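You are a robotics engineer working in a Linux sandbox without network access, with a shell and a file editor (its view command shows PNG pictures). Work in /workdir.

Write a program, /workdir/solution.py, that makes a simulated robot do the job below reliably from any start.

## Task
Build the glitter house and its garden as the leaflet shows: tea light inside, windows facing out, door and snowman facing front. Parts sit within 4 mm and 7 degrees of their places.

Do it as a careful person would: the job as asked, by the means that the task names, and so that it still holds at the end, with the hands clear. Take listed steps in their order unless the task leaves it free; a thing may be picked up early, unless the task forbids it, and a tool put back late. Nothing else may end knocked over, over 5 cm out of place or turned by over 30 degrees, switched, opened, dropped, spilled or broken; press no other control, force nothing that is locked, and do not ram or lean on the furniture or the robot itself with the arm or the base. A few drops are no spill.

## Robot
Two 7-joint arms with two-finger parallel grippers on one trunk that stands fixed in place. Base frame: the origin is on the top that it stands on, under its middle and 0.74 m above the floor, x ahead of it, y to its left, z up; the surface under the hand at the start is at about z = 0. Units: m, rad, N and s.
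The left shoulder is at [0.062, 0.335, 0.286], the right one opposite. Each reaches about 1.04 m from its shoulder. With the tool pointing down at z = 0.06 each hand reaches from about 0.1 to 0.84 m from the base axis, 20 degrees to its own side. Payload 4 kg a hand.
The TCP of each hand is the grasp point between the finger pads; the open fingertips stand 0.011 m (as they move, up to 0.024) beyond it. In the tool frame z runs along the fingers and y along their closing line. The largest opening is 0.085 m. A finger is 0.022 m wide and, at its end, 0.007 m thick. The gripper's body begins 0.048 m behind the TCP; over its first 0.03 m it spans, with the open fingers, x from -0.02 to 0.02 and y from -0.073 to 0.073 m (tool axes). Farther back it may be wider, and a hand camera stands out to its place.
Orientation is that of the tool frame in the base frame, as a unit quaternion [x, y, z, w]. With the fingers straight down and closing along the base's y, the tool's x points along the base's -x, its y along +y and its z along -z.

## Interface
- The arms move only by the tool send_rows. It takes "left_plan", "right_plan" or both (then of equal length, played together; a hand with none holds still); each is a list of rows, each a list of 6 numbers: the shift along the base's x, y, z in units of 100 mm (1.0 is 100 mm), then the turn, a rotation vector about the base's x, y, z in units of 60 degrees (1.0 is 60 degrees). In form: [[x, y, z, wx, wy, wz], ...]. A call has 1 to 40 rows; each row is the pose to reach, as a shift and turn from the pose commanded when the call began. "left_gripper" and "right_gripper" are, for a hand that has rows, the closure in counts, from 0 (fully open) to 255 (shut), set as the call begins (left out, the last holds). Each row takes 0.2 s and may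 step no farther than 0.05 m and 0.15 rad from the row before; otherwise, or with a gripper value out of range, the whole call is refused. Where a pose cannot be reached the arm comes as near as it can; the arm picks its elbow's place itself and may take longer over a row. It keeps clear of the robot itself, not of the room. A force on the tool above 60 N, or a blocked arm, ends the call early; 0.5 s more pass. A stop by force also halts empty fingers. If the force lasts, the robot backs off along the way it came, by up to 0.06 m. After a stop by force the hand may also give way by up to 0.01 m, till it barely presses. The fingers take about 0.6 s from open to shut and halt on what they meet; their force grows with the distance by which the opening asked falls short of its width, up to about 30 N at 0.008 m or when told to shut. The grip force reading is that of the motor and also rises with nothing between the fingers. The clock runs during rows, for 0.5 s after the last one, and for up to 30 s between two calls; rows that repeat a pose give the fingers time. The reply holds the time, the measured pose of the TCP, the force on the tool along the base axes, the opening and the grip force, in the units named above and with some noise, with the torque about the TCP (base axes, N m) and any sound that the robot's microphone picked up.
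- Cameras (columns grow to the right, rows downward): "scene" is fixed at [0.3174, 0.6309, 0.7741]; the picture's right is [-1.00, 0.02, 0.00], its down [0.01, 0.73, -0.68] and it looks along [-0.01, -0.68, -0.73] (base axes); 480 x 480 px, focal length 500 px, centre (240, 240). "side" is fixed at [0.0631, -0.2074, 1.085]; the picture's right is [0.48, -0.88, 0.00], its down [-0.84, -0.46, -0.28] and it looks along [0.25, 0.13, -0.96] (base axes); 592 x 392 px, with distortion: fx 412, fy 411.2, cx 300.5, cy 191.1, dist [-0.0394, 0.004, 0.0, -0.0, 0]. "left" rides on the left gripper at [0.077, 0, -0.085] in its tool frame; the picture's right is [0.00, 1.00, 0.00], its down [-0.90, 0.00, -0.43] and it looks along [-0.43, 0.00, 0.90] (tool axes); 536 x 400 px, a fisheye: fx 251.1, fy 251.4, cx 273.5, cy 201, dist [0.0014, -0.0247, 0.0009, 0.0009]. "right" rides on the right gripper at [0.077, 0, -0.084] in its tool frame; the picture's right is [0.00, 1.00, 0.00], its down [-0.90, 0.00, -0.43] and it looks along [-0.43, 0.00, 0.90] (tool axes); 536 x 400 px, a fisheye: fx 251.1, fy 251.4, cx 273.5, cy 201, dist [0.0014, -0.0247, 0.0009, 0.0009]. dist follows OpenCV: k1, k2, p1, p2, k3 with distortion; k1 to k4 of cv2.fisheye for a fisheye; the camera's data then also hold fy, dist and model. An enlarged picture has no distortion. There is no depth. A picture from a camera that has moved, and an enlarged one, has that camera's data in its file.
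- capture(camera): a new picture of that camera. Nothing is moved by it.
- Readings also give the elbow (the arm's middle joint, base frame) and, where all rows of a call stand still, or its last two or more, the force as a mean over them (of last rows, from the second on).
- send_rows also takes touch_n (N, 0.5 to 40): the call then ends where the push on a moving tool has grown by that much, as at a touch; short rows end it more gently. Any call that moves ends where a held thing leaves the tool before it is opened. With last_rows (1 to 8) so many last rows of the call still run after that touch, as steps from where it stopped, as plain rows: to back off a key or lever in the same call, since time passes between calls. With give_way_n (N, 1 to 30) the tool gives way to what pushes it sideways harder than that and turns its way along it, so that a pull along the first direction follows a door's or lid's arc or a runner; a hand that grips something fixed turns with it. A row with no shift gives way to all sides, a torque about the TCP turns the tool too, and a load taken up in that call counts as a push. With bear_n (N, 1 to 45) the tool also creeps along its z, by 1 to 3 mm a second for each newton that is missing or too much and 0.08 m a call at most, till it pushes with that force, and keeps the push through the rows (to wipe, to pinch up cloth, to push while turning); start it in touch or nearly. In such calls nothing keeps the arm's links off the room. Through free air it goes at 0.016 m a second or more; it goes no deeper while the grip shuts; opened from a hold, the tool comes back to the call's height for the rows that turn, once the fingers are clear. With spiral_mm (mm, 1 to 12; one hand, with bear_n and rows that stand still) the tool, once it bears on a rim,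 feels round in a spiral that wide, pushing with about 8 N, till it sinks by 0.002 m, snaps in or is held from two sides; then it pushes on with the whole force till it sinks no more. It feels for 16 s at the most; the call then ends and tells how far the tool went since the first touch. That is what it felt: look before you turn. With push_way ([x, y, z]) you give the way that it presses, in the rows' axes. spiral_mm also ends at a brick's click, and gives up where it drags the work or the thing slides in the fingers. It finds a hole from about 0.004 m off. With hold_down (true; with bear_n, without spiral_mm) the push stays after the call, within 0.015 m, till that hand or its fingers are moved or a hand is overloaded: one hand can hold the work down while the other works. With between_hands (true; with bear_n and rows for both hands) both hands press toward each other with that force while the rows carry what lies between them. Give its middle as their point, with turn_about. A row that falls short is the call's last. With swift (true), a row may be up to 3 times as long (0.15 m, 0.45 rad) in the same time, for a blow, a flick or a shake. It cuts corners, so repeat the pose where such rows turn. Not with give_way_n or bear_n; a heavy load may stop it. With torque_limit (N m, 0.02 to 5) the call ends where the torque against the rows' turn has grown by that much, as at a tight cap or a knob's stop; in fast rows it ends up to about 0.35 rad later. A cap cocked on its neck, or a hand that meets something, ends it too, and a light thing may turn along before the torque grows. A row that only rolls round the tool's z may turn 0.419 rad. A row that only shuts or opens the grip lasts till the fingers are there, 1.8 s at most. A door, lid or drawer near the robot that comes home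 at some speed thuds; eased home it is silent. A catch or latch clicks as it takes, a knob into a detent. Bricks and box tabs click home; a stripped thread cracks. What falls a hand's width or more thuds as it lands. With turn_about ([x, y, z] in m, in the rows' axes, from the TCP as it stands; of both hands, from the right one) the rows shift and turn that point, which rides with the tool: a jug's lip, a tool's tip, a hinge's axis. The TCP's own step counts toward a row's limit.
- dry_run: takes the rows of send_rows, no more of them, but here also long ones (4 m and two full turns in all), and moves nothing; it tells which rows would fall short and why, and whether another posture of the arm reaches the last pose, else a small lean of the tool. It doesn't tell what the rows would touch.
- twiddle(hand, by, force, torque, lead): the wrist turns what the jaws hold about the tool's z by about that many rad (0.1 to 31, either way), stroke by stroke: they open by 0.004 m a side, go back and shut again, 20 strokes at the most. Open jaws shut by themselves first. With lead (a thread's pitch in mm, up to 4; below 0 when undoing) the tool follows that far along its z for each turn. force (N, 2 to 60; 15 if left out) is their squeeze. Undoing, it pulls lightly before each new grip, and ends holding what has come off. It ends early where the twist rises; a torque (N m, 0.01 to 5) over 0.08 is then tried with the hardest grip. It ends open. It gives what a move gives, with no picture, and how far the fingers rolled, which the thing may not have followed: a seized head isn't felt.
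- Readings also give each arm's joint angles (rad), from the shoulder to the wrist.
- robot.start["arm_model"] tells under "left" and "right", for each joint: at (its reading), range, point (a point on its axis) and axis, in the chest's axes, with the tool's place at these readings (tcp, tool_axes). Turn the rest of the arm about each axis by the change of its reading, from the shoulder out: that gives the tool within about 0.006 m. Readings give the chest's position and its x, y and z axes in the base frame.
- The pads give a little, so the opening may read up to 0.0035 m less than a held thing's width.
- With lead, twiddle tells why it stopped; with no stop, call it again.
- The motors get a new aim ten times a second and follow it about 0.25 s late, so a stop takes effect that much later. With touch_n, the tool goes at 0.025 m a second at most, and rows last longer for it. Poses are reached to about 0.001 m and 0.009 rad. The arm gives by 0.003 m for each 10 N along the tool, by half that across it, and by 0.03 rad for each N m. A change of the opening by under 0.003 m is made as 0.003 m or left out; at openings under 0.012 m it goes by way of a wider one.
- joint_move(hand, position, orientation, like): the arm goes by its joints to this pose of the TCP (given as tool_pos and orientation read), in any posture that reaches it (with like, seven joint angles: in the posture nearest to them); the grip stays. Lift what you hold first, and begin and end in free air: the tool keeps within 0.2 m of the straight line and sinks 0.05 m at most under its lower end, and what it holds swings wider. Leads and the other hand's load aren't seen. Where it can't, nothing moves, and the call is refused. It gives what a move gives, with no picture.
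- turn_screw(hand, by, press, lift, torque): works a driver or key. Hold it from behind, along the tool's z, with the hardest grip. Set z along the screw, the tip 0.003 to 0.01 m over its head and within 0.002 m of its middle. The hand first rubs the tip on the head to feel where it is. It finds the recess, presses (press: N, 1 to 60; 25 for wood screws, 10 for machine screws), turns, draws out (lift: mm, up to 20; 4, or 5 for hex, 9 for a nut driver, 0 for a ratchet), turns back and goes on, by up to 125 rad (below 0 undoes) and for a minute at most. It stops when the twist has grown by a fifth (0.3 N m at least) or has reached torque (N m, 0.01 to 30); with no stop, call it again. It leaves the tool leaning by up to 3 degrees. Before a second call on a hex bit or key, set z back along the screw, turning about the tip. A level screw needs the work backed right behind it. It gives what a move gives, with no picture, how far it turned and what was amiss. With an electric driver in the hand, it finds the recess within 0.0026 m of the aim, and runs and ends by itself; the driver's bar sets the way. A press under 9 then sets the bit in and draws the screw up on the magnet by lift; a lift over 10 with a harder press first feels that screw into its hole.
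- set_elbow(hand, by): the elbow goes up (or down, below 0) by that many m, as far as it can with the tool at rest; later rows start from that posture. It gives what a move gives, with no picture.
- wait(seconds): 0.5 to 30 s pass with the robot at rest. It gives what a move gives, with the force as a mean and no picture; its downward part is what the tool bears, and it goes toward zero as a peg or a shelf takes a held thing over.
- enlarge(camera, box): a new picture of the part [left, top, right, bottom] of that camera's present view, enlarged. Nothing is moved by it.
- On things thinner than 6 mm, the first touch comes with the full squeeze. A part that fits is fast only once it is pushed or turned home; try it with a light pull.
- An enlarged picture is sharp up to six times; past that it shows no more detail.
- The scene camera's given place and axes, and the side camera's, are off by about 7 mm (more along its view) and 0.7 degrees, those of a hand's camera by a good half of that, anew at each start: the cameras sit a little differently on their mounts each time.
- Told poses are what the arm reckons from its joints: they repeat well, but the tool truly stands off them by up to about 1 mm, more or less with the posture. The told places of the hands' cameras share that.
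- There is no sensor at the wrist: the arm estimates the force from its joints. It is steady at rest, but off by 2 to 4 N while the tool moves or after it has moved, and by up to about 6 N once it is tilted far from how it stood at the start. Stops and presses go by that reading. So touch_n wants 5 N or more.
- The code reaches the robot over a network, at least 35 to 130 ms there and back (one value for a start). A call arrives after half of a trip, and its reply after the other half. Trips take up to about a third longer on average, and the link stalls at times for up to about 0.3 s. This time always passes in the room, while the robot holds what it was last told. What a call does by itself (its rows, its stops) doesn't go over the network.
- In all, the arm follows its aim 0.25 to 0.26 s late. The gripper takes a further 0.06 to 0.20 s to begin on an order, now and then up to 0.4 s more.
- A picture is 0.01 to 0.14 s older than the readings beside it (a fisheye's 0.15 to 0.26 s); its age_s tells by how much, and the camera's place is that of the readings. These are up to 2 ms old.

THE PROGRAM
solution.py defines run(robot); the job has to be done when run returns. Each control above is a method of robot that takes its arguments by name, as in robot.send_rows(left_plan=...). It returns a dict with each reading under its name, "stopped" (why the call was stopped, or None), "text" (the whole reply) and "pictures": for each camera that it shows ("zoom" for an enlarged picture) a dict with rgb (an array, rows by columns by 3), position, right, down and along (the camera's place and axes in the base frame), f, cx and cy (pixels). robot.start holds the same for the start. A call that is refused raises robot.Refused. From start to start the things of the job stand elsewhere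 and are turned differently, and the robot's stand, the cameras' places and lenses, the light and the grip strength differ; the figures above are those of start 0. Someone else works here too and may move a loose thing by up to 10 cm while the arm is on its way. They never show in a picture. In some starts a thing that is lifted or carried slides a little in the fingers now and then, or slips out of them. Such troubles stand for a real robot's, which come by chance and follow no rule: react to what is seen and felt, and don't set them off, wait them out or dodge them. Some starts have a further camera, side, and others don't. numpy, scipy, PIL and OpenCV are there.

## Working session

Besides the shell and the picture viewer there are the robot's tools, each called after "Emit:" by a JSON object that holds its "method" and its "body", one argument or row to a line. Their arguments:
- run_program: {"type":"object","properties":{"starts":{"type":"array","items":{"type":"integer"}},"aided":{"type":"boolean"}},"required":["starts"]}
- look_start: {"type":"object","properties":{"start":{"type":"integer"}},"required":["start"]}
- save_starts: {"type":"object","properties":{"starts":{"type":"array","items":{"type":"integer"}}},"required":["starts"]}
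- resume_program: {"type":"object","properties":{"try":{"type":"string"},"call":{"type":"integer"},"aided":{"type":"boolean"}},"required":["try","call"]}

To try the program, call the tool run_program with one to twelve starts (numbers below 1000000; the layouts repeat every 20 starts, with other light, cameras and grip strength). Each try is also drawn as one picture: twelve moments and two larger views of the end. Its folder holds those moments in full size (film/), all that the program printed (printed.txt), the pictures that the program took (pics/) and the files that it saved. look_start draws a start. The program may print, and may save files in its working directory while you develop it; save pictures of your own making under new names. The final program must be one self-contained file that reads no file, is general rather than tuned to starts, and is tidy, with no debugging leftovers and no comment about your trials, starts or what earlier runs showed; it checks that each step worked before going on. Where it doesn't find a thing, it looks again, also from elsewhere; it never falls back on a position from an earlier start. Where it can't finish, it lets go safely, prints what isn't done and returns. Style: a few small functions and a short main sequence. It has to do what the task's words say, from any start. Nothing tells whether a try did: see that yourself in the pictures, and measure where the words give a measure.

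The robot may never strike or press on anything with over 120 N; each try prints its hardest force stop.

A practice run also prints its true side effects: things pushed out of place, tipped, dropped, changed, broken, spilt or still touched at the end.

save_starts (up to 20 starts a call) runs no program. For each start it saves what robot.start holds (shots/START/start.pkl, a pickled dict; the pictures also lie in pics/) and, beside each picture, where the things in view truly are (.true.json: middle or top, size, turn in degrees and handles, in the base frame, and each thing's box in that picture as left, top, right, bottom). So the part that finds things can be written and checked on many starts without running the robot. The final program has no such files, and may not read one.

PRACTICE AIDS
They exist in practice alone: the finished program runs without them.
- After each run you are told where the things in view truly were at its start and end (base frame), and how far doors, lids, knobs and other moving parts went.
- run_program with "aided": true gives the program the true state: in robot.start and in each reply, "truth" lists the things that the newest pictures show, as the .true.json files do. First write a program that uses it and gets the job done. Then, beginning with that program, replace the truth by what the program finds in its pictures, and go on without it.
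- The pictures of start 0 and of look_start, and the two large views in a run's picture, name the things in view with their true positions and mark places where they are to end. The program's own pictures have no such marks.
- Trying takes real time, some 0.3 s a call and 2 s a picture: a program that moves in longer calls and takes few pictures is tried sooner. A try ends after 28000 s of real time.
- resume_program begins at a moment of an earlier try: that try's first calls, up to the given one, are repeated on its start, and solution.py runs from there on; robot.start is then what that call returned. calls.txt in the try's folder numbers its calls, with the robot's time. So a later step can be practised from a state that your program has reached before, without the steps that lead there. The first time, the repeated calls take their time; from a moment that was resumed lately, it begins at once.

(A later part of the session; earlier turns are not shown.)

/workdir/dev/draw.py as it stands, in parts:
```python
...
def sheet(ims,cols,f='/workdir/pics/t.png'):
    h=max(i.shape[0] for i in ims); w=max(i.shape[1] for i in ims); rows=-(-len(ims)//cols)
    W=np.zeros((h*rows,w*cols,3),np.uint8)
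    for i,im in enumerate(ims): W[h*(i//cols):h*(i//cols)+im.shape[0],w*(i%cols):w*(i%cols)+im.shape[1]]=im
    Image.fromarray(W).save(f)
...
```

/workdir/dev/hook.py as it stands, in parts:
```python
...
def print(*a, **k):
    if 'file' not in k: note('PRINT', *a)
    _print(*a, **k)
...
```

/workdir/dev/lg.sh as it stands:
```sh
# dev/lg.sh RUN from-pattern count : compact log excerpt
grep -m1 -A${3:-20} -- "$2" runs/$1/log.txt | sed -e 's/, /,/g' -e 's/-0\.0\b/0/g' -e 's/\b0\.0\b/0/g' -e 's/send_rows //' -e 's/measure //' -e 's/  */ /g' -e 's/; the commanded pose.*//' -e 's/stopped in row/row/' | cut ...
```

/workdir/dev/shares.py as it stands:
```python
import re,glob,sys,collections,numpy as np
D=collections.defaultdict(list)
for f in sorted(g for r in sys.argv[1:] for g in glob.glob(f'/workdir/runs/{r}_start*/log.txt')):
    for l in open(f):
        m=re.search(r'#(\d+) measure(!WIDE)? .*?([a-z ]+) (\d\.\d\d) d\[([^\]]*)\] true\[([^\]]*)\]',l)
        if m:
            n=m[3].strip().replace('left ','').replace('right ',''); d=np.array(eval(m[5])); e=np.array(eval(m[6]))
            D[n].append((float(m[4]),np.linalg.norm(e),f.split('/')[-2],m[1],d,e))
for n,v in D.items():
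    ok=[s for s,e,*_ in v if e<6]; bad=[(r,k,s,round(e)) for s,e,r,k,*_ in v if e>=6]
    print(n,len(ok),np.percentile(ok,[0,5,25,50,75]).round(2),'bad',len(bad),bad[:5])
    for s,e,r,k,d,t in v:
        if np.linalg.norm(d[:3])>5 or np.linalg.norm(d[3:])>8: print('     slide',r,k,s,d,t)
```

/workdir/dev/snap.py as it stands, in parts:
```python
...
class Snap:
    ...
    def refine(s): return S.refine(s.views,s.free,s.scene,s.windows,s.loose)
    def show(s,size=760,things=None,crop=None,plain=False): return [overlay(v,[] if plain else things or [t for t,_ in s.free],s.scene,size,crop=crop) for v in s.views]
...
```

Emit:
{"method": "run_program", "body": {
  "starts": [60,63,64,66,67,69,71,72,73,75,78,39],
  "aided": true
}}

```text
start 60: the program ran to its end; ended at 2074 s after 1126 calls; force stops 0; side effects: none; picture: runs/023_start60/film.png
truly, at the start (base frame, m): snowy base middle [0.369, -0.046, 0.013], turned -99.0 degrees; battery tea light middle [0.305, 0.155, 0.037], turned 0.0 degrees; door wall middle [0.365, 0.303, 0.066], turned -84.0 degrees; back wall middle [0.421, 0.309, 0.066], turned -84.0 degrees; side wall middle [0.381, 0.192, 0.042], turned -84.0 degrees; side wall middle [0.433, 0.198, 0.042], turned -84.0 degrees; house roof middle [0.394, -0.459, 0.049], turned 74.0 degrees; green tree half middle [0.234, -0.289, 0.057], turned -82.0 degrees; teal tree half middle [0.345, -0.274, 0.057], turned -82.0 degrees; green tree half middle [0.29, -0.282, 0.057], turned -82.0 degrees; teal tree half middle [0.401, -0.267, 0.057], turned -82.0 degrees; picket fence middle [0.255, 0.291, 0.029], turned -84.0 degrees; picket fence middle [0.31, 0.297, 0.029], turned -84.0 degrees; snowman body middle [0.125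, -0.416, 0.025], turned 94.0 degrees; snowman head middle [0.143, -0.38, 0.012], turned 93.0 degrees; street lamp middle [0.265, -0.442, 0.053], turned -82.0 degrees
truly, at the end (base frame, m): snowy base middle [0.369, -0.046, 0.013], turned -99.0 degrees; battery tea light middle [0.401, -0.051, 0.04], turned -18.0 degrees; door wall middle [0.363, -0.045, 0.067], turned -99.0 degrees; back wall middle [0.434, -0.057, 0.067], turned 81.0 degrees; side wall middle [0.408, -0.011, 0.043], turned 171.0 degrees; side wall middle [0.404, 0.008, 0.057], turned -34.0 degrees; house roof middle [0.394, -0.459, 0.049], turned 74.0 degrees; green tree half middle [0.234, -0.289, 0.057], turned -82.0 degrees; teal tree half middle [0.345, -0.274, 0.057], turned -82.0 degrees; green tree half middle [0.29, -0.282, 0.057], turned -82.0 degrees; teal tree half middle [0.401, -0.267, 0.057], turned -82.0 degrees; picket fence middle [0.252, 0.291, 0.029], turned -83.0 degrees; picket fence middle [0.307, 0.297, 0.029], turned -83.0 degrees; snowman body middle [0.125, -0.416, 0.025], turned 94.0 degrees; snowman head middle [0.143, -0.38, 0.012], turned 93.0 degrees; street lamp middle [0.265, -0.442, 0.053], turned -82.0 degrees
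tea light: it has shifted too far in the hand
right wall: stopped in row 16 (left hand): the held thing left the tool; the commanded pose is now the measured one
right wall: the right wall is nowhere to be seen
right wall: the right wall is nowhere to be seen
right wall: the right wall is nowhere to be seen
right wall: the right wall is nowhere to be seen
right wall: the right wall is nowhere to be seen
right wall: the right wall is nowhere to be seen
right wall: the right wall is nowhere to be seen
right wall: the right wall is nowhere to be seen
right wall: the right wall is nowhere to be seen
Stopped, as the right wall does not get to its place. Not in place: right wall, roof, left green tree half, right green tree half, left teal tree half, right teal tree half, street lamp, snowman body, snowman head, left fence, right fence.

start 63: the program ran to its end; ended at 1285 s after 686 calls; force stops 0; side effects: none; picture: runs/023_start63/film.png
truly, at the start (base frame, m): snowy base middle [0.37, -0.002, 0.013], turned -91.0 degrees; battery tea light middle [0.279, 0.19, 0.037], turned -97.0 degrees; door wall middle [0.384, 0.344, 0.066], turned -91.0 degrees; back wall middle [0.44, 0.344, 0.066], turned -91.0 degrees; side wall middle [0.386, 0.232, 0.042], turned -91.0 degrees; side wall middle [0.438, 0.232, 0.042], turned -91.0 degrees; house roof middle [0.396, -0.37, 0.059], turned -132.0 degrees; green tree half middle [0.253, -0.227, 0.057], turned -90.0 degrees; teal tree half middle [0.365, -0.227, 0.057], turned -90.0 degrees; green tree half middle [0.309, -0.227, 0.057], turned -90.0 degrees; teal tree half middle [0.421, -0.227, 0.057], turned -90.0 degrees; picket fence middle [0.273, 0.346, 0.029], turned -91.0 degrees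; picket fence middle [0.328, 0.345, 0.029], turned -91.0 degrees; snowman body middle [0.066, -0.192, 0.025], turned -136.0 degrees; snowman head middle [0.169, -0.153, 0.015], turned 36.0 degrees; street lamp middle [0.263, -0.383, 0.053], turned -90.0 degrees
truly, at the end (base frame, m): snowy base middle [0.37, -0.003, 0.013], turned -91.0 degrees; battery tea light middle [0.402, -0.003, 0.04], turned -35.0 degrees; door wall middle [0.362, -0.002, 0.066], turned -91.0 degrees; back wall middle [0.434, -0.003, 0.067], turned 89.0 degrees; side wall middle [0.402, 0.039, 0.043], turned 179.0 degrees; side wall middle [0.401, -0.046, 0.043], turned -1.0 degrees; house roof middle [0.402, -0.003, 0.115], turned -91.0 degrees; green tree half middle [0.412, 0.097, 0.058], turned -91.0 degrees; teal tree half middle [0.411, 0.097, 0.058], turned -1.0 degrees; green tree half middle [0.402, -0.103, 0.058], turned -91.0 degrees; teal tree half middle [0.402, -0.103, 0.058], turned -1.0 degrees; picket fence middle [0.298, -0.079, 0.03], turned -91.0 degrees; picket fence middle [0.301, 0.077, 0.03], turned -91.0 degrees; snowman body middle [0.341, 0.07, 0.034], turned -129.0 degrees; snowman head middle [0.341, 0.07, 0.064], turned -91.0 degrees; street lamp middle [0.34, -0.07, 0.054], turned -91.0 degrees

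start 64: the program ran to its end; ended at 1597 s after 757 calls; force stops 0; side effects: none; picture: runs/023_start64/film.png
truly, at the start (base frame, m): snowy base middle [0.333, -0.001, 0.013], turned -85.0 degrees; battery tea light middle [0.273, 0.197, 0.037], turned 42.0 degrees; door wall middle [0.37, 0.352, 0.066], turned -89.0 degrees; back wall middle [0.426, 0.353, 0.066], turned -89.0 degrees; side wall middle [0.377, 0.24, 0.042], turned -89.0 degrees; side wall middle [0.429, 0.241, 0.042], turned -89.0 degrees; house roof middle [0.415, -0.409, 0.049], turned 122.0 degrees; green tree half middle [0.267, -0.216, 0.057], turned -93.0 degrees; teal tree half middle [0.379, -0.223, 0.057], turned -93.0 degrees; green tree half middle [0.323, -0.22, 0.057], turned -93.0 degrees; teal tree half middle [0.435, -0.226, 0.057], turned -93.0 degrees; picket fence middle [0.259, 0.349, 0.029], turned -89.0 degrees; picket fence middle [0.314, 0.35, 0.029], turned -89.0 degrees; snowman body middle [0.151, -0.147, 0.025], turned 31.0 degrees; snowman head middle [0.176, -0.201, 0.012], turned -99.0 degrees; street lamp middle [0.268, -0.373, 0.053], turned -93.0 degrees
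truly, at the end (base frame, m): snowy base middle [0.333, -0.001, 0.013], turned -85.0 degrees; battery tea light middle [0.365, 0.002, 0.04], turned 113.0 degrees; door wall middle [0.327, -0.001, 0.067], turned -85.0 degrees; back wall middle [0.399, 0.005, 0.067], turned 95.0 degrees; side wall middle [0.361, 0.044, 0.043], turned -175.0 degrees; side wall middle [0.368, -0.04, 0.043], turned 5.0 degrees; house roof middle [0.365, 0.002, 0.115], turned -86.0 degrees; green tree half middle [0.364, 0.102, 0.058], turned -86.0 degrees; teal tree half middle [0.364, 0.102, 0.058], turned 5.0 degrees; green tree half middle [0.375, -0.097, 0.058], turned -85.0 degrees; teal tree half middle [0.375, -0.097, 0.058], turned 5.0 degrees; picket fence middle [0.258, 0.349, 0.029], turned -88.0 degrees; picket fence middle [0.313, 0.35, 0.029], turned -88.0 degrees; snowman body middle [0.297, 0.069, 0.034], turned 154.0 degrees; snowman head middle [0.032, -0.259, 0.012], turned -140.0 degrees; street lamp middle [0.311, -0.07, 0.054], turned 5.0 degrees
right teal tree half: the arm fell short
snowman head: there is no clear way
snowman head: there is no clear way
snowman head: there is no clear way
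snowman head: there is no clear way
snowman head: there is no clear way
snowman head: there is no clear way
snowman head: there is no clear way
snowman head: there is no clear way
snowman head: there is no clear way
Stopped, as the snowman head does not get to its place. Not in place: snowman head, left fence, right fence.

start 66: the program ran to its end; ended at 1160 s after 631 calls; force stops 0; side effects: none; picture: runs/023_start66/film.png
truly, at the start (base frame, m): snowy base middle [0.325, 0.008, 0.013], turned -91.0 degrees; battery tea light middle [0.26, 0.236, 0.037], turned -171.0 degrees; door wall middle [0.383, 0.338, 0.066], turned -92.0 degrees; back wall middle [0.439, 0.335, 0.066], turned -92.0 degrees; side wall middle [0.382, 0.226, 0.042], turned -92.0 degrees; side wall middle [0.434, 0.223, 0.042], turned -92.0 degrees; house roof middle [0.44, -0.347, 0.049], turned -151.0 degrees; green tree half middle [0.247, -0.227, 0.057], turned -90.0 degrees; teal tree half middle [0.359, -0.226, 0.057], turned -90.0 degrees; green tree half middle [0.303, -0.226, 0.057], turned -90.0 degrees; teal tree half middle [0.415, -0.226, 0.057], turned -90.0 degrees; picket fence middle [0.272, 0.342, 0.029], turned -92.0 degrees; picket fence middle [0.327, 0.34, 0.029], turned -92.0 degrees; snowman body middle [0.263, -0.452, 0.025], turned -135.0 degrees; snowman head middle [0.345, -0.168, 0.015], turned 124.0 degrees; street lamp middle [0.258, -0.382, 0.053], turned -90.0 degrees
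truly, at the end (base frame, m): snowy base middle [0.325, 0.008, 0.013], turned -91.0 degrees; battery tea light middle [0.357, 0.008, 0.04], turned 161.0 degrees; door wall middle [0.319, 0.007, 0.067], turned -91.0 degrees; back wall middle [0.391, 0.007, 0.067], turned 89.0 degrees; side wall middle [0.357, 0.05, 0.043], turned 179.0 degrees; side wall middle [0.356, -0.035, 0.043], turned 0.0 degrees; house roof middle [0.357, 0.007, 0.115], turned -90.0 degrees; green tree half middle [0.366, 0.107, 0.058], turned -91.0 degrees; teal tree half middle [0.366, 0.107, 0.058], turned -1.0 degrees; green tree half middle [0.358, -0.093, 0.058], turned -91.0 degrees; teal tree half middle [0.358, -0.092, 0.058], turned -1.0 degrees; picket fence middle [0.254, -0.069, 0.03], turned 89.0 degrees; picket fence middle [0.256, 0.086, 0.03], turned -91.0 degrees; snowman body middle [0.296, 0.08, 0.034], turned -34.0 degrees; snowman head middle [0.296, 0.08, 0.064], turned -91.0 degrees; street lamp middle [0.296, -0.06, 0.054], turned -1.0 degrees

start 67: the program ran to its end; ended at 1161 s after 639 calls; force stops 0; side effects: none; picture: runs/023_start67/film.png
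truly, at the start (base frame, m): snowy base middle [0.309, 0.018, 0.013], turned -90.0 degrees; battery tea light middle [0.258, 0.213, 0.037], turned 19.0 degrees; door wall middle [0.367, 0.351, 0.066], turned -86.0 degrees; back wall middle [0.423, 0.355, 0.066], turned -86.0 degrees; side wall middle [0.378, 0.24, 0.042], turned -86.0 degrees; side wall middle [0.43, 0.243, 0.042], turned -86.0 degrees; house roof middle [0.404, -0.351, 0.059], turned -152.0 degrees; green tree half middle [0.253, -0.227, 0.057], turned -90.0 degrees; teal tree half middle [0.365, -0.227, 0.057], turned -90.0 degrees; green tree half middle [0.309, -0.227, 0.057], turned -90.0 degrees; teal tree half middle [0.421, -0.227, 0.057], turned -90.0 degrees; picket fence middle [0.256, 0.344, 0.029], turned -86.0 degrees; picket fence middle [0.311, 0.348, 0.029], turned -86.0 degrees; snowman body middle [0.285, -0.443, 0.025], turned 152.0 degrees; snowman head middle [0.178, -0.4, 0.015], turned 128.0 degrees; street lamp middle [0.263, -0.383, 0.053], turned -90.0 degrees
truly, at the end (base frame, m): snowy base middle [0.309, 0.018, 0.013], turned -90.0 degrees; battery tea light middle [0.341, 0.017, 0.04], turned 84.0 degrees; door wall middle [0.303, 0.018, 0.067], turned -90.0 degrees; back wall middle [0.376, 0.018, 0.067], turned 90.0 degrees; side wall middle [0.342, 0.06, 0.043], turned 180.0 degrees; side wall middle [0.341, -0.025, 0.043], turned 0.0 degrees; house roof middle [0.343, 0.018, 0.115], turned -90.0 degrees; green tree half middle [0.35, 0.117, 0.058], turned -91.0 degrees; teal tree half middle [0.349, 0.117, 0.058], turned -1.0 degrees; green tree half middle [0.343, -0.083, 0.058], turned -90.0 degrees; teal tree half middle [0.343, -0.083, 0.058], turned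 0.0 degrees; picket fence middle [0.239, -0.06, 0.03], turned -90.0 degrees; picket fence middle [0.24, 0.096, 0.03], turned -90.0 degrees; snowman body middle [0.28, 0.09, 0.034], turned 29.0 degrees; snowman head middle [0.28, 0.09, 0.064], turned -90.0 degrees; street lamp middle [0.281, -0.05, 0.054], turned 0.0 degrees

start 69: the program ran to its end; ended at 1126 s after 633 calls; force stops 0; side effects: none; picture: runs/023_start69/film.png
truly, at the start (base frame, m): snowy base middle [0.309, -0.108, 0.013], turned -74.0 degrees; battery tea light middle [0.231, 0.115, 0.037], turned -104.0 degrees; door wall middle [0.372, 0.246, 0.066], turned -94.0 degrees; back wall middle [0.428, 0.242, 0.066], turned -94.0 degrees; side wall middle [0.367, 0.134, 0.042], turned -94.0 degrees; side wall middle [0.419, 0.13, 0.042], turned -94.0 degrees; house roof middle [0.457, -0.454, 0.049], turned -164.0 degrees; green tree half middle [0.253, -0.327, 0.057], turned -90.0 degrees; teal tree half middle [0.365, -0.327, 0.057], turned -90.0 degrees; green tree half middle [0.309, -0.327, 0.057], turned -90.0 degrees; teal tree half middle [0.421, -0.327, 0.057], turned -90.0 degrees; picket fence middle [0.261, 0.255, 0.029], turned -94.0 degrees; picket fence middle [0.316, 0.25, 0.029], turned -94.0 degrees; snowman body middle [0.181, -0.496, 0.025], turned 82.0 degrees; snowman head middle [0.468, -0.303, 0.015], turned 121.0 degrees; street lamp middle [0.263, -0.483, 0.053], turned -90.0 degrees
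truly, at the end (base frame, m): snowy base middle [0.309, -0.108, 0.013], turned -74.0 degrees; battery tea light middle [0.34, -0.099, 0.04], turned -114.0 degrees; door wall middle [0.302, -0.111, 0.066], turned -74.0 degrees; back wall middle [0.371, -0.091, 0.067], turned 106.0 degrees; side wall middle [0.328, -0.059, 0.043], turned -164.0 degrees; side wall middle [0.351, -0.14, 0.043], turned 16.0 degrees; house roof middle [0.34, -0.1, 0.115], turned -74.0 degrees; green tree half middle [0.32, -0.001, 0.058], turned -74.0 degrees; teal tree half middle [0.32, -0.001, 0.058], turned 16.0 degrees; green tree half middle [0.369, -0.195, 0.058], turned -74.0 degrees; teal tree half middle [0.37, -0.195, 0.058], turned 16.0 degrees; picket fence middle [0.263, -0.203, 0.03], turned -74.0 degrees; picket fence middle [0.22, -0.052, 0.03], turned -74.0 degrees; snowman body middle [0.26, -0.047, 0.034], turned 37.0 degrees; snowman head middle [0.261, -0.048, 0.064], turned -75.0 degrees; street lamp middle [0.301, -0.181, 0.054], turned 106.0 degrees

start 71: the program ran to its end; ended at 1281 s after 648 calls; force stops 0; side effects: none; picture: runs/023_start71/film.png
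truly, at the start (base frame, m): snowy base middle [0.368, 0.1, 0.013], turned -78.0 degrees; battery tea light middle [0.25, 0.348, 0.037], turned 132.0 degrees; door wall middle [0.377, 0.447, 0.066], turned -92.0 degrees; back wall middle [0.433, 0.446, 0.066], turned -92.0 degrees; side wall middle [0.377, 0.335, 0.042], turned -92.0 degrees; side wall middle [0.429, 0.334, 0.042], turned -92.0 degrees; house roof middle [0.425, -0.235, 0.059], turned -65.0 degrees; green tree half middle [0.246, -0.125, 0.057], turned -89.0 degrees; teal tree half middle [0.358, -0.124, 0.057], turned -89.0 degrees; green tree half middle [0.302, -0.125, 0.057], turned -89.0 degrees; teal tree half middle [0.414, -0.124, 0.057], turned -89.0 degrees; picket fence middle [0.266, 0.451, 0.029], turned -92.0 degrees; picket fence middle [0.321, 0.449, 0.029], turned -92.0 degrees; snowman body middle [0.111, -0.245, 0.025], turned 65.0 degrees; snowman head middle [0.311, -0.363, 0.015], turned -23.0 degrees; street lamp middle [0.257, -0.281, 0.053], turned -89.0 degrees
truly, at the end (base frame, m): snowy base middle [0.368, 0.1, 0.013], turned -78.0 degrees; battery tea light middle [0.4, 0.106, 0.04], turned 147.0 degrees; door wall middle [0.361, 0.098, 0.066], turned -78.0 degrees; back wall middle [0.433, 0.113, 0.067], turned 102.0 degrees; side wall middle [0.39, 0.148, 0.043], turned -168.0 degrees; side wall middle [0.408, 0.065, 0.043], turned 12.0 degrees; house roof middle [0.399, 0.106, 0.115], turned -78.0 degrees; green tree half middle [0.387, 0.206, 0.058], turned -78.0 degrees; teal tree half middle [0.387, 0.206, 0.058], turned 12.0 degrees; green tree half middle [0.422, 0.009, 0.058], turned -78.0 degrees; teal tree half middle [0.421, 0.009, 0.058], turned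 12.0 degrees; picket fence middle [0.315, 0.01, 0.03], turned 102.0 degrees; picket fence middle [0.284, 0.162, 0.03], turned 102.0 degrees; snowman body middle [0.324, 0.165, 0.034], turned -156.0 degrees; snowman head middle [0.324, 0.165, 0.064], turned -77.0 degrees; street lamp middle [0.355, 0.028, 0.054], turned -78.0 degrees

start 72: the program ran to its end; ended at 1177 s after 633 calls; force stops 0; side effects: none; picture: runs/023_start72/film.png
truly, at the start (base frame, m): snowy base middle [0.332, -0.004, 0.013], turned -104.0 degrees; battery tea light middle [0.271, 0.197, 0.037], turned 27.0 degrees; door wall middle [0.374, 0.345, 0.066], turned -90.0 degrees; back wall middle [0.43, 0.345, 0.066], turned -90.0 degrees; side wall middle [0.378, 0.233, 0.042], turned -90.0 degrees; side wall middle [0.43, 0.233, 0.042], turned -90.0 degrees; house roof middle [0.43, -0.344, 0.059], turned 136.0 degrees; green tree half middle [0.253, -0.227, 0.057], turned -90.0 degrees; teal tree half middle [0.365, -0.227, 0.057], turned -90.0 degrees; green tree half middle [0.309, -0.227, 0.057], turned -90.0 degrees; teal tree half middle [0.421, -0.227, 0.057], turned -90.0 degrees; picket fence middle [0.263, 0.345, 0.029], turned -90.0 degrees; picket fence middle [0.318, 0.345, 0.029], turned -90.0 degrees; snowman body middle [0.138, -0.342, 0.025], turned -10.0 degrees; snowman head middle [0.236, -0.313, 0.033], turned 88.0 degrees; street lamp middle [0.263, -0.383, 0.053], turned -90.0 degrees
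truly, at the end (base frame, m): snowy base middle [0.332, -0.004, 0.013], turned -104.0 degrees; battery tea light middle [0.363, -0.011, 0.04], turned 101.0 degrees; door wall middle [0.326, -0.002, 0.067], turned -104.0 degrees; back wall middle [0.397, -0.019, 0.067], turned 76.0 degrees; side wall middle [0.373, 0.03, 0.043], turned 166.0 degrees; side wall middle [0.353, -0.053, 0.043], turned -14.0 degrees; house roof middle [0.363, -0.011, 0.115], turned -104.0 degrees; green tree half middle [0.395, 0.084, 0.058], turned -104.0 degrees; teal tree half middle [0.394, 0.084, 0.058], turned -14.0 degrees; green tree half middle [0.342, -0.109, 0.058], turned -104.0 degrees; teal tree half middle [0.342, -0.109, 0.058], turned -14.0 degrees; picket fence middle [0.246, -0.064, 0.03], turned -104.0 degrees; picket fence middle [0.283, 0.089, 0.03], turned -103.0 degrees; snowman body middle [0.32, 0.073, 0.034], turned 149.0 degrees; snowman head middle [0.321, 0.073, 0.064], turned -103.0 degrees; street lamp middle [0.289, -0.064, 0.054], turned -14.0 degrees

start 73: the program ran to its end; ended at 1219 s after 681 calls; force stops 0; side effects: none; picture: runs/023_start73/film.png
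truly, at the start (base frame, m): snowy base middle [0.309, -0.007, 0.013], turned -86.0 degrees; battery tea light middle [0.227, 0.21, 0.037], turned 138.0 degrees; door wall middle [0.324, 0.345, 0.066], turned -90.0 degrees; back wall middle [0.38, 0.345, 0.066], turned -90.0 degrees; side wall middle [0.328, 0.233, 0.042], turned -90.0 degrees; side wall middle [0.38, 0.233, 0.042], turned -90.0 degrees; house roof middle [0.332, -0.367, 0.059], turned 179.0 degrees; green tree half middle [0.196, -0.231, 0.057], turned -87.0 degrees; teal tree half middle [0.308, -0.225, 0.057], turned -87.0 degrees; green tree half middle [0.252, -0.228, 0.057], turned -87.0 degrees; teal tree half middle [0.363, -0.223, 0.057], turned -87.0 degrees; picket fence middle [0.213, 0.345, 0.029], turned -90.0 degrees; picket fence middle [0.268, 0.345, 0.029], turned -90.0 degrees; snowman body middle [0.17, -0.061, 0.025], turned -159.0 degrees; snowman head middle [0.244, -0.47, 0.015], turned 177.0 degrees; street lamp middle [0.213, -0.386, 0.053], turned -87.0 degrees
truly, at the end (base frame, m): snowy base middle [0.309, -0.007, 0.013], turned -86.0 degrees; battery tea light middle [0.342, -0.005, 0.04], turned 143.0 degrees; door wall middle [0.304, -0.008, 0.067], turned -86.0 degrees; back wall middle [0.375, -0.003, 0.067], turned 94.0 degrees; side wall middle [0.338, 0.037, 0.043], turned -176.0 degrees; side wall middle [0.344, -0.048, 0.043], turned 4.0 degrees; house roof middle [0.342, -0.005, 0.115], turned -87.0 degrees; green tree half middle [0.343, 0.095, 0.058], turned -87.0 degrees; teal tree half middle [0.343, 0.095, 0.058], turned 3.0 degrees; green tree half middle [0.35, -0.105, 0.058], turned -87.0 degrees; teal tree half middle [0.349, -0.105, 0.058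], turned 4.0 degrees; picket fence middle [0.245, -0.089, 0.03], turned -86.0 degrees; picket fence middle [0.234, 0.066, 0.03], turned -86.0 degrees; snowman body middle [0.275, 0.063, 0.034], turned -146.0 degrees; snowman head middle [0.275, 0.063, 0.064], turned -88.0 degrees; street lamp middle [0.286, -0.077, 0.054], turned -86.0 degrees
left teal tree half: it has shifted too far in the hand

start 75: the program ran to its end; ended at 1237 s after 668 calls; force stops 0; side effects: none; picture: runs/023_start75/film.png
truly, at the start (base frame, m): snowy base middle [0.355, 0.05, 0.013], turned -82.0 degrees; battery tea light middle [0.304, 0.259, 0.037], turned -141.0 degrees; door wall middle [0.372, 0.401, 0.066], turned -83.0 degrees; back wall middle [0.428, 0.408, 0.066], turned -83.0 degrees; side wall middle [0.39, 0.291, 0.042], turned -83.0 degrees; side wall middle [0.442, 0.297, 0.042], turned -83.0 degrees; house roof middle [0.429, -0.322, 0.049], turned 172.0 degrees; green tree half middle [0.253, -0.177, 0.057], turned -90.0 degrees; teal tree half middle [0.365, -0.177, 0.057], turned -90.0 degrees; green tree half middle [0.309, -0.177, 0.057], turned -90.0 degrees; teal tree half middle [0.421, -0.177, 0.057], turned -90.0 degrees; picket fence middle [0.262, 0.388, 0.029], turned -83.0 degrees; picket fence middle [0.317, 0.394, 0.029], turned -83.0 degrees; snowman body middle [0.188, -0.107, 0.025], turned 65.0 degrees; snowman head middle [0.27, -0.377, 0.015], turned 30.0 degrees; street lamp middle [0.263, -0.333, 0.053], turned -90.0 degrees
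truly, at the end (base frame, m): snowy base middle [0.355, 0.05, 0.013], turned -82.0 degrees; battery tea light middle [0.387, 0.055, 0.04], turned -96.0 degrees; door wall middle [0.349, 0.05, 0.067], turned -81.0 degrees; back wall middle [0.419, 0.06, 0.067], turned 98.0 degrees; side wall middle [0.38, 0.097, 0.043], turned -172.0 degrees; side wall middle [0.393, 0.013, 0.043], turned 9.0 degrees; house roof middle [0.387, 0.055, 0.115], turned -82.0 degrees; green tree half middle [0.38, 0.155, 0.058], turned -81.0 degrees; teal tree half middle [0.38, 0.155, 0.058], turned 9.0 degrees; green tree half middle [0.403, -0.044, 0.058], turned -82.0 degrees; teal tree half middle [0.403, -0.043, 0.058], turned 9.0 degrees; picket fence middle [0.297, -0.037, 0.03], turned -82.0 degrees; picket fence middle [0.274, 0.117, 0.03], turned -81.0 degrees; snowman body middle [0.315, 0.117, 0.034], turned 99.0 degrees; snowman head middle [0.315, 0.117, 0.064], turned -81.0 degrees; street lamp middle [0.337, -0.021, 0.054], turned -81.0 degrees
snowman head: stopped in row 17 (right hand): the held thing left the tool; the commanded pose is now the measured one

start 78: the program ran to its end; ended at 525 s after 215 calls; force stops 0; side effects: house light broken; picture: runs/023_start78/film.png
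truly, at the start (base frame, m): snowy base middle [0.25, 0.081, 0.013], turned -92.0 degrees; battery tea light middle [0.259, 0.237, 0.013], turned -19.0 degrees; door wall middle [0.324, 0.452, 0.066], turned -87.0 degrees; back wall middle [0.38, 0.455, 0.066], turned -87.0 degrees; side wall middle [0.333, 0.34, 0.042], turned -87.0 degrees; side wall middle [0.385, 0.343, 0.042], turned -87.0 degrees; house roof middle [0.444, -0.234, 0.049], turned 92.0 degrees; green tree half middle [0.203, -0.127, 0.057], turned -90.0 degrees; teal tree half middle [0.315, -0.127, 0.057], turned -90.0 degrees; green tree half middle [0.259, -0.127, 0.057], turned -90.0 degrees; teal tree half middle [0.371, -0.127, 0.057], turned -90.0 degrees; picket fence middle [0.213, 0.447, 0.029], turned -87.0 degrees; picket fence middle [0.268, 0.449, 0.029], turned -87.0 degrees; snowman body middle [0.247, -0.348, 0.025], turned 36.0 degrees; snowman head middle [0.162, -0.328, 0.015], turned -5.0 degrees; street lamp middle [0.213, -0.283, 0.053], turned -90.0 degrees
truly, at the end (base frame, m): snowy base middle [0.25, 0.081, 0.013], turned -92.0 degrees; battery tea light middle [0.35, 0.727, 0.012], turned -140.0 degrees; door wall middle [0.324, 0.452, 0.066], turned -87.0 degrees; back wall middle [0.38, 0.455, 0.066], turned -87.0 degrees; side wall middle [0.333, 0.34, 0.042], turned -87.0 degrees; side wall middle [0.385, 0.343, 0.042], turned -87.0 degrees; house roof middle [0.444, -0.234, 0.049], turned 92.0 degrees; green tree half middle [0.203, -0.127, 0.057], turned -90.0 degrees; teal tree half middle [0.315, -0.127, 0.057], turned -90.0 degrees; green tree half middle [0.259, -0.127, 0.057], turned -90.0 degrees; teal tree half middle [0.371, -0.127, 0.057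], turned -90.0 degrees; picket fence middle [0.213, 0.447, 0.029], turned -87.0 degrees; picket fence middle [0.268, 0.449, 0.029], turned -87.0 degrees; snowman body middle [0.247, -0.348, 0.025], turned 36.0 degrees; snowman head middle [0.162, -0.328, 0.015], turned -5.0 degrees; street lamp middle [0.213, -0.283, 0.053], turned -90.0 degrees
tea light: the tea light is nowhere to be seen
tea light: no place to see the tea light from
tea light: no place to see the tea light from
tea light: no place to see the tea light from
tea light: no place to see the tea light from
tea light: no place to see the tea light from
tea light: no place to see the tea light from
tea light: no place to see the tea light from
tea light: no place to see the tea light from
Stopped, as the tea light does not get to its place. Not in place: tea light, back wall, door wall, left wall, right wall, roof, left green tree half, right green tree half, left teal tree half, right teal tree half, street lamp, snowman body, snowman head, left fence, right fence.

start 39: the program ran to its end; ended at 2123 s after 1184 calls; force stops 0; side effects: none; picture: runs/023_start39/film.png
truly, at the start (base frame, m): snowy base middle [0.255, -0.006, 0.013], turned -100.0 degrees; battery tea light middle [0.166, 0.198, 0.037], turned -161.0 degrees; door wall middle [0.274, 0.345, 0.066], turned -90.0 degrees; back wall middle [0.33, 0.345, 0.066], turned -90.0 degrees; side wall middle [0.278, 0.233, 0.042], turned -90.0 degrees; side wall middle [0.33, 0.233, 0.042], turned -90.0 degrees; house roof middle [0.272, -0.433, 0.051], turned -172.0 degrees; green tree half middle [0.154, -0.226, 0.057], turned -87.0 degrees; teal tree half middle [0.266, -0.221, 0.057], turned -87.0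 degrees; green tree half middle [0.21, -0.223, 0.057], turned -87.0 degrees; teal tree half middle [0.322, -0.218, 0.057], turned -87.0 degrees; picket fence middle [0.163, 0.345, 0.029], turned -90.0 degrees; picket fence middle [0.218, 0.345, 0.029], turned -90.0 degrees; snowman body middle [0.1, 0.046, 0.025], turned 114.0 degrees; snowman head middle [0.167, -0.443, 0.015], turned -7.0 degrees; street lamp middle [0.171, -0.381, 0.053], turned -87.0 degrees
truly, at the end (base frame, m): snowy base middle [0.255, -0.007, 0.013], turned -100.0 degrees; battery tea light middle [0.287, -0.012, 0.04], turned 141.0 degrees; door wall middle [0.249, -0.006, 0.067], turned -100.0 degrees; back wall middle [0.32, -0.018, 0.067], turned 80.0 degrees; side wall middle [0.294, 0.029, 0.043], turned 170.0 degrees; side wall middle [0.279, -0.054, 0.043], turned -10.0 degrees; house roof middle [0.287, -0.012, 0.115], turned -100.0 degrees; green tree half middle [0.312, 0.085, 0.058], turned -100.0 degrees; teal tree half middle [0.312, 0.085, 0.058], turned -10.0 degrees; green tree half middle [0.272, -0.111, 0.058], turned -100.0 degrees; teal tree half middle [0.272, -0.111, 0.058], turned -10.0 degrees; picket fence middle [0.173, -0.072, 0.03], turned -100.0 degrees; picket fence middle [0.2, 0.082, 0.03], turned -100.0 degrees; snowman body middle [0.238, 0.069, 0.034], turned -72.0 degrees; snowman head middle [0.238, 0.068, 0.064], turned -100.0 degrees; street lamp middle [0.216, -0.069, 0.054], turned -100.0 degrees
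left teal tree half: it has shifted too far in the hand
street lamp: it has shifted too far in the hand
street lamp: it catches on its way in
street lamp: it catches on its way in
street lamp: it catches on its way in
street lamp: it catches on its way in
```

```bash
cd /workdir; bash dev/lg.sh 023_start78 "choose" 14 220; echo; bash dev/lg.sh 023_start64 "install snowman body DONE" 24 200
```

```text
 85 185.8 choose HANDOVER [tea light left on table lean 23/75 grip [-1.0,2.0,0]] tea light right on base lean 75/0 grip [0,0,20.0]
 88 201.6 #10 check tea light 0.75 d[0.1,1.1,-0.2,0,0.1,0] true[1.3,1.0,-0.6] y-19.0/-53 t131/130.5
 91 206.3 left gap 36.3 F [0.9,2.2,0.5] z 38.1 
 92 207.9 pick tea light
 98 220.9 #11 check tea light 0.77 d[0.3,-0.8,-0.5,0.3,0.2,0] true[-0.2,0.4,-0.4] y-28.0/-5 t75/75.2
 101 225.8 right gap 34.3 F [-9.4,0,-0.8] z 289.6 
 103 229.2 pick RAISED Lost tea light
 104 230.6 left gap 33.7 F [-1.7,3.4,1.2] z 287.2 
 113 249.5 spot #12 tea light 0.03 [226.4,-118.5,35.5,49.5,82.2,70.5]
 116 255.0 fit_closely #13 examine tea light 0.24 1v False col 0.00 [273.5,-127.6,35.7,77.0,-66.1,-83.4] true[193.9,519.9,265.2] y61.0/-95 t150/89.5
 119 262.5 fit_closely #14 examine tea light 0.23 2v False col 0.07 [245.5,-142.2,41.8,19.4,-161.7,-75.8] true[205.3,522.2,271.1] y61.0/-169 t150/130.1
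 119 262.5 spot #14 tea light 0.00 [246.2,-138.5,19.7,8.8,-6.1,-74.7]
 123 269.8 left gap 85.1 F [1.2,0.5,0.9] z 329.4 ['heard: thud']
 145 300.1 joint_move left gap 85.1 F [1.1,0.9,-2.5] z 330.1 
 166 324.2 spot #14 tea light 0.10 [98.1,395.8,26.7,87.3,-107.8,-31.9]

 532 983.6 install snowman body DONE
 537 992.0 choose snowman head right on snowman body lean 37/45 grip [-2.0,-6.0,36.0]
 540 999.1 #98 check snowman head 0.70 d[-1.4,0.7,-0.2,-0.4,-0.1,0] true[-0.4,-1.0,0] y-99.0/-98 t82/82.3
 543 1003.7 right gap 0 F [1.4,-0.4,0.4] z 31.6 
 545 1007.3 pick RAISED Lost snowman head
 551 1018.7 spot #99 snowman head 0.19 [41.4,-271.9,9.3,-84.9,16.2,69.2]
 554 1024.9 fit_closely #100 examine snowman head 0.75 1v True col 0.72 [40.7,-270.9,8.6,-74.5,89.3,134.7] true[0.5,0.4,1.2] y-140.0/-149 t85/81.6
 557 1032.7 fit_closely #101 examine snowman head 0.83 2v True col 0.72 [42.3,-268.9,9.9,84.2,-86.2,-132.9] true[0.1,-0.6,0.6] y-140.0/-141 t85/84.4
 557 1032.7 find_again snowman head
 581 1039.0 choose snowman head right on table lean 39/40 grip [-4.0,4.0,36.0]
 581 1039.0 pick RAISED Trouble there is no clear way
 581 1039.0 PRINT snowman head: there is no clear way
 603 1039.0 choose snowman head right on table lean 39/40 grip [-4.0,4.0,36.0]
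 603 1039.0 pick RAISED Trouble there is no clear way
 603 1039.0 PRINT snowman head: there is no clear way
 625 1039.0 choose snowman head right on table lean 39/40 grip [-4.0,4.0,36.0]
 625 1039.0 pick RAISED Trouble there is no clear way
 625 1039.0 PRINT snowman head: there is no clear way
 647 1039.0 choose snowman head right on table lean 39/40 grip [-4.0,4.0,36.0]
 647 1039.0 pick RAISED Trouble there is no clear way
 647 1039.0 PRINT snowman head: there is no clear way
 669 1039.0 choose snowman head right on table lean 39/40 grip [-4.0,4.0,36.0]
 669 1039.0 pick RAISED Trouble there is no clear way
 669 1039.0 PRINT snowman head: there is no clear way
 691 1039.0 choose snowman head right on table lean 39/40 grip [-4.0,4.0,36.0]
```

```bash
cd /workdir; bash dev/lg.sh 023_start60 "choose" 12 200; echo;  bash dev/lg.sh 023_start60 "choose right wall" 22 180
```

```text
 83 173.1 choose tea light left on base lean 14/15 grip [0,0,22.0]
 86 181.7 #10 check tea light 0.80 d[-0.7,-0.7,0.2,0.6,-0.3,0] true[2.9,1.1,1.7] y0.0/-72 t0/1.4
 89 186.4 left gap 36.0 F [0.3,-0.1,2.3] z 50.9 
 90 187.9 pick tea light
 93 192.3 #11 check base 0.78 d[2.9,-3.4,0,0,0,0.8] true[1.9,1.6,0.1] y-99.0/-99 t0/0
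 98 197.5 #12 base 0.94 true[0.9,1.3,-0.5] | tea light 0.69 d[-1.3,2.5,1.2,3.9,3.2,0.4] true[1.8,0.8,-0.4] y39.0/-38 t0/5.0 seat[-2.4,2.2,36.3,3.8,3.3]
 101 200.7 #13 base 0.94 true[0.7,1.4,-1.0] | tea light 0.44 d[-1.3,7.4,-1.8,15.0,1.5,1.3] true[-0.1,-2.5,1.8] y38.0/-37 t5/15.2 seat[-1.4,7.9,8.2,15.0,1.6]
 104 203.8 #14 base 0.93 true[0.6,0.9,-1.2] | tea light 0.71 d[-0.7,-4.0,3.3,-10.2,2.9,0.1] true[0.6,-0.1,-1.1] y35.0/-39 t20/10.8 seat[-0.1,-5.2,14.7,-10.6,2.7]
 104 203.8 lower RAISED Trouble it has shifted too far in the hand
 105 208.1 place RAISED Trouble it has shifted too far in the hand
 105 208.1 PRINT tea light: it has shifted too far in the hand
 106 209.5 left gap 35.5 F [1.3,0.6,-0.3] z 125.1 
 109 212.4 dry: right hand would fall short: row 24,25,26 (row 24: the arm would meet the other arm; short by 0.036 m and 0 rad; no clear posture reaches the last pose from here; it 

 275 502.9 choose right wall left on base lean 0/0 grip [0,0,63.0]
 279 510.5 #45 check wall rack 0.77 | right wall 0.98 d[-0.1,-2.2,0.3,-0.1,0.1,0.8] true[1.5,-0.1,-0.5] y-83.0/-82 t0/0.2
 282 515.4 left gap 3.1 F [2.9,0.3,2.0] z 83.6 
 283 517.0 pick right wall
 285 521.1 left gap 0 F [1.2,-0.4,0.2] z 251.1 row 16 (left hand): the held thing left the tool
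 285 521.1 place RAISED Trouble row 16 (left hand): the held thing left the tool
 285 521.1 PRINT right wall: row 16 (left hand): the held thing left the tool
 286 522.5 left gap 0 F [1.3,-0.2,0.3] z 251.1 
 296 538.6 spot #46 right wall 0.00 [307.4,82.3,2.2,65.3,-75.2,-77.4]
 299 543.1 fit_closely #47 examine right wall 0.06 1v False col 0.34 [306.2,83.2,2.3,64.2,-76.6,-78.0] true[133.1,-82.0,54.5] y-34.0/-101 t11/89.6
 303 551.8 fit_closely #48 examine right wall 0.23 2v False col 0.23 [256.2,111.4,19.3,40.7,54.3,14.4] true[118.6,-87.4,24.1] y-34.0/41 t11/67.7
 303 551.8 spot #48 right wall -0.12 [294.4,92.3,12.4,46.6,-47.2,-37.7]
 348 612.4 spot #48 right wall 0.05 [61.5,428.2,2.3,90.0,-10.7,-9.9]
 353 623.8 fit_closely #49 examine right wall 0.27 1v False col 0.68 [44.9,363.3,3.9,14.9,81.2,155.9] true[352.7,-384.4,32.9] y-34.0/172 t11/55.8
 356 631.3 fit_closely #50 examine right wall 0.23 2v False col 0.66 [45.3,417.2,44.8,123.6,1.5,14.2] true[352.0,-379.8,31.9] y-34.0/7 t11/123.1
 356 631.3 spot #50 right wall 0.06 [81.9,355.6,49.4,-47.2,-144.1,-84.5]
 359 639.0 fit_closely #51 examine right wall 0.2 1v False col 0.67 [70.6,384.0,13.5,46.6,43.5,37.6] true[304.7,-362.0,26.9] y-34.0/53 t11/62.4
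 362 646.4 fit_closely #52 examine right wall 0.1 2v False col 0.52 [44.1,379.4,12.9,60.0,52.8,115.3] true[328.8,-381.3,28.8] y-34.0/119 t11/64.8
 362 646.4 spot #52 right wall 0.21 [423.1,-404.3,18.5,80.0,-10.5,-10.9]
 367 660.4 fit_closely #53 examine right wall 0.92 1v False col 0.00 [390.9,-472.9,41.6,-106.6,17.7,-27.3] true[0.2,431.8,11.6] y171.0/-26 t2/106.5
 370 667.0 fit_closely #54 examine right wall 0.89 2v False col 0.00 [379.0,-475.2,20.4,-85.4,15.9,-52.4] true[4.7,437.9,18.2] y171.0/-46 t2/83.1
 370 667.0 find_again RAISED Trouble the right wall is nowhere to be seen
 370 667.0 PRINT right wall: the right wall is nowhere to be seen
```

```bash
cd /workdir; python3 dev/shares.py 023 | cut -c1-200; grep -h "choose snowman head" runs/02[23]*/log.txt | cut -c13-100 | uniq | grep -v "lean 0/0\|lean 15/15"; bash dev/lg.sh 023_start39 "choose street lamp" 16 190
```

```text
tea light 51 [0.44 0.64 0.71 0.78 0.84] bad 0 []
     slide 023_start60 13 0.44 [-1.3  7.4 -1.8 15.   1.5  1.3] [-0.1 -2.5  1.8]
     slide 023_start60 14 0.71 [ -0.7  -4.    3.3 -10.2   2.9   0.1] [ 0.6 -0.1 -1.1]
     slide 023_start60 15 0.57 [ 3.1 -1.6  0.6 -8.3 -7.3  0.2] [-0.9 -0.3 -1.1]
back wall 46 [0.64 0.69 0.84 0.89 0.91] bad 0 []
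     slide 023_start75 18 0.91 [ 0.2  0.  -6.6 -0.   0.3 -0. ] [ 0.1 -0.8 -0.2]
door wall 44 [0.72 0.73 0.79 0.83 0.89] bad 0 []
     slide 023_start64 24 0.93 [  0.9   0.1 -14.4   0.    0.    0. ] [-0.  -0.6  0.4]
wall 122 [0.64 0.73 0.88 0.93 0.95] bad 9 [('023_start67', '34', 0.6, 7), ('023_start67', '35', 0.35, 12), ('023_start71', '38', 0.75, 6), ('023_start75', '32', 0.81, 12), ('023_start75', '33', 0.65, 
     slide 023_start67 34 0.6 [ 5.1 -0.  -0.9 -0.  -3.2  0. ] [ 6.6 -0.8  2.6]
     slide 023_start67 35 0.35 [ 0.   0.  -7.3 -0.   0.   0. ] [ 6.5 -0.3 10. ]
     slide 023_start67 35 0.95 [-9.6  0.   8.9 -0.   3.3  0. ] [ 0.1 -0.2  1.7]
     slide 023_start71 38 0.75 [-5.7 -0.  -1.5 -0.   0.1  0. ] [5.8 1.6 1.4]
     slide 023_start71 39 0.93 [ 5.   0.  -0.2  0.  -0.1  0. ] [1.3 0.5 0.7]
     slide 023_start75 32 0.81 [  0.5  -0.  -13.1  -0.    0.2  -0. ] [ 0.5 -0.3 12.3]
roof 40 [0.7  0.73 0.88 0.92 0.93] bad 0 []
     slide 023_start75 49 0.91 [ 4.4 -0.  -3.2  0.  -2.4  0. ] [ 0.6 -0.6 -0.2]
green tree half 82 [0.74 0.77 0.82 0.86 0.9 ] bad 0 []
     slide 023_start71 53 0.91 [ -1.2  -0.  -12.6  -0.    0.7   0. ] [-0.2 -0.8  1.2]
     slide 023_start75 55 0.82 [-0.4  0.  -7.6  0.   0.8 -0. ] [ 0.8 -1.3 -0.1]
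teal tree half 174 [0.75 0.81 0.87 0.9  0.93] bad 13 [('023_start39', '70', 0.83, 27), ('023_start39', '71', 0.61, 27), ('023_start39', '74', 0.33, 27), ('023_start39', '74', 0.37, 22), ('023_start39'
     slide 023_start39 70 0.83 [  4.6   0.1 -25.7   0.    0.8  -0. ] [-6.1  1.6 26.5]
     slide 023_start39 74 0.37 [-3.4 -0.   5.4 -0.  -2.2 -0. ] [ 0.3  0.2 21.7]
     slide 023_start39 76 0.54 [-12.    0.    0.1  -0.    9.9   0. ] [-1.5  0.1 27.8]
     slide 023_start39 78 0.45 [ 2.1  0.   7.1  0.  -8.6  0. ] [-0.1  1.9 15.5]
     slide 023_start64 74 0.33 [-26.5  -0.    4.   -0.   18.3   0. ] [ 11.6   1.4 -20.7]
     slide 023_start64 76 0.42 [ 31.2   0.   -6.4   0.  -19.5  -0. ] [  0.1  -5.2 -13.3]
     slide 023_start64 78 0.88 [ 26.4  -0.  -11.4   0.  -15.2   0. ] [-0.5 -0.1  0. ]
     slide 023_start66 75 0.74 [ 25.8   0.   -2.    0.  -18.1  -0. ] [-10.4  -0.5   4.1]
     slide 023_start66 76 0.93 [-23.9   0.   10.   -0.   18.2  -0. ] [-0.3 -0.5 -0.5]
     slide 023_start73 64 0.89 [ 11.2   0.   -1.9   0.  -10.8  -0. ] [-0.2 -0.1  3.3]
     slide 023_start73 66 0.95 [-10.7   0.    3.5   0.   10.9   0. ] [ 0.7 -0.5  0.4]
street lamp 117 [0.41 0.44 0.5  0.55 0.69] bad 2 [('023_start39', '190', 0.5, 9), ('023_start39', '191', 0.47, 8)]
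     slide 023_start39 108 0.58 [ 0.   5.4  0.9  3.4 -0.  -0. ] [0.8 1.7 0.1]
     slide 023_start39 113 0.51 [0.  4.7 2.4 2.8 0.  0. ] [1.3 2.4 1.4]
     slide 023_start39 141 0.51 [ 0.  -8.3 -2.  -3.2 -0.   0. ] [3.8 2.4 2.1]
     slide 023_start39 143 0.51 [ 0.   4.5  2.6 -0.7 -0.  -0. ] [-0.4  2.3 -0.6]
     slide 023_start39 146 0.5 [-0.   5.3  0.8  3.1  0.   0. ] [-1.8  2.1  0.7]
     slide 023_start39 156 0.59 [-0.   6.1 -0.2  8.6 -0.  -0. ] [0.2 2.4 1.1]
     slide 023_start39 190 0.5 [-0.  24.6  0.1 20.1 -0.   0. ] [-8.5  3.3  2.6]
     slide 023_start39 191 0.47 [-0.3 -7.8  1.7 -8.7 -1.7 -0.4] [-6.7  3.5  1.8]
     slide 023_start63 84 0.78 [ 1.5 -0.   0.2 -0.  -8.8 -0. ] [ 0.8 -0.7 -0.1]
snowman body 42 [0.67 0.77 0.81 0.85 0.89] bad 0 []
snowman head 36 [0.76 0.87 0.91 0.92 0.94] bad 0 []
fence 80 [0.49 0.67 0.79 0.84 0.87] bad 0 []
     slide 023_start39 216 0.83 [ 2.5  0.   4.7  0.  -4.3  0. ] [-0.7  0.3 -1.1]
choose snowman head right on table lean 22/60 grip [6.0, 2.0, 35.0]
choose snowman head right on table lean 22/60 grip [-1.0, 6.0, 35.0]
choose snowman head left on snowman body lean 1/0 grip [-0.0, 0.0, 31.0]
choose snowman head right on table lean 25/60 grip [4.0, -4.0, 35.0]
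choose snowman head right on snowman body lean 1/0 grip [0.0, 0.0, 31.0]
choose snowman head right on table lean 45/45 grip [-5.0, -4.0, 36.0]
choose snowman head left on snowman body lean 30/30 grip [0.0, -0.0, 35.0]
choose snowman head right on snowman body lean 30/30 grip [0.0, -3.0, 35.0]
choose snowman head right on snowman body lean 30/30 grip [0.0, 0.0, 35.0]
choose snowman head right on snowman body lean 37/45 grip [-2.0, -6.0, 36.0]
choose snowman head right on table lean 39/40 grip [-4.0, 4.0, 36.0]
choose snowman head right on snowman body lean 45/45 grip [-1.0, -3.0, 36.0]
choose snowman head left on snowman body lean 30/30 grip [-6.0, 2.0, 35.0]
choose snowman head right on snowman body lean 30/30 grip [-1.0, -6.0, 35.0]
choose snowman head left on snowman body lean 30/30 grip [2.0, -6.0, 35.0]
choose snowman head right on snowman body lean 30/30 grip [-1.0, -3.0, 35.0]
 551 982.9 choose street lamp right on base lean 30/30 grip [0,0,83.0]
 554 989.3 #102 check tree rack 0.88 | street lamp 0.92 d[0.5,-0.8,-0.3,-0.3,-0.1,0] true[0.4,0.5,0] y-88.0/-88 t0/0.3
 557 994.1 right gap 19.6 F [0.5,-1.2,0.5] z 101.2 
 558 995.7 pick street lamp
 561 1000.8 #103 check base 0.90 d[1.1,-1.8,0,0,0,0] true[0.3,1.1,0] y-100.0/-100 t0/0.2
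 567 1019.0 #104 base 0.91 true[0.3,3.4,-0.4] | street lamp 0.46 d[0,-1.7,0.5,-0.9,0,0] true[1.2,2.8,0.1] y-100.0/-100 t4/0.8 seat[-2.0,-2.2,44.7,-0.9,0,0.2]
 570 1022.7 #105 base 0.88 true[-0.2,2.1,-0.6] | street lamp 0.44 d[0,0.7,-0.5,0.1,0,0] true[0.8,2.4,0.8] y-100.0/-100 t4/0.3 seat[1.5,0.9,19.8,-0.1,-0.1,0.1]
 571 1030.7 right gap 19.6 F [-0.6,-1.9,1.0] z 114.5 row 29 (right hand): the force on the tool changed by as much as was asked
 572 1032.1 right gap 19.6 F [-0.3,-1.9,1.0] z 114.8 
 574 1032.1 #106 base 0.87 true[-0.2,2.4,-0.7] | street lamp 0.50 d[0,-1.3,2.1,-0.4,0,0] true[2.6,1.9,0.3] y-100.0/-100 t5/0.3 seat[0.1,-2.2,14.2,-0.2,-0.1,-0.2]
 577 1035.0 #107 base 0.87 true[-0.1,2.6,-0.5] | street lamp 0.43 d[0,0.4,-0.1,0.1,0,0] true[2.0,1.9,0.8] y-100.0/-100 t5/0.3 seat[-0.3,-0.6,21.7,0,-0.1,-0.1]
 578 1043.1 right gap 19.6 F [1.7,-0.8,0.1] z 112.9 row 29 (right hand): the force on the tool changed by as much as was asked
 579 1044.6 right gap 19.6 F [1.7,-0.6,0.2] z 113.2 
 581 1044.6 #108 base 0.86 true[-0.5,3.0,-0.8] | street lamp 0.58 d[0,5.4,0.9,3.4,0,0] true[0.8,1.7,0.1] y-100.0/-100 t6/3.4 seat[-0.6,5.0,13.4,3.3,0.2,0.3]
 584 1047.8 #109 base 0.87 true[-0.9,2.5,-1.0] | street lamp 0.53 d[0,1.5,0.3,0.8,0,0] true[0.2,2.0,-0.3] y-100.0/-101 t5/4.3 seat[1.3,7.3,20.5,4.2,-0.3,-0.3]
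 584 1047.8 lower RAISED Trouble it has shifted too far in the hand
 585 1052.5 place RAISED Trouble it has shifted too far in the hand
```

```bash
cd /workdir/dev; python3 - <<E
from snap import *
ims=[]
for run,k in (('39',70),('64',74),('67',34),('75',32),('39',105),('60',13)):
    s=Snap('023_start'+run,k); print(run,k,np.round(s.refine(),2)); ims+=s.show(380)
sheet(ims,4)
E
```

```text
39 70 [0.7  0.82 0.93]
64 74 [0.77 0.64 0.53]
67 34 [0.59 0.55]
75 32 [0.81 0.91]
39 105 [0.88 0.42]
60 13 [0.94 0.64]
```

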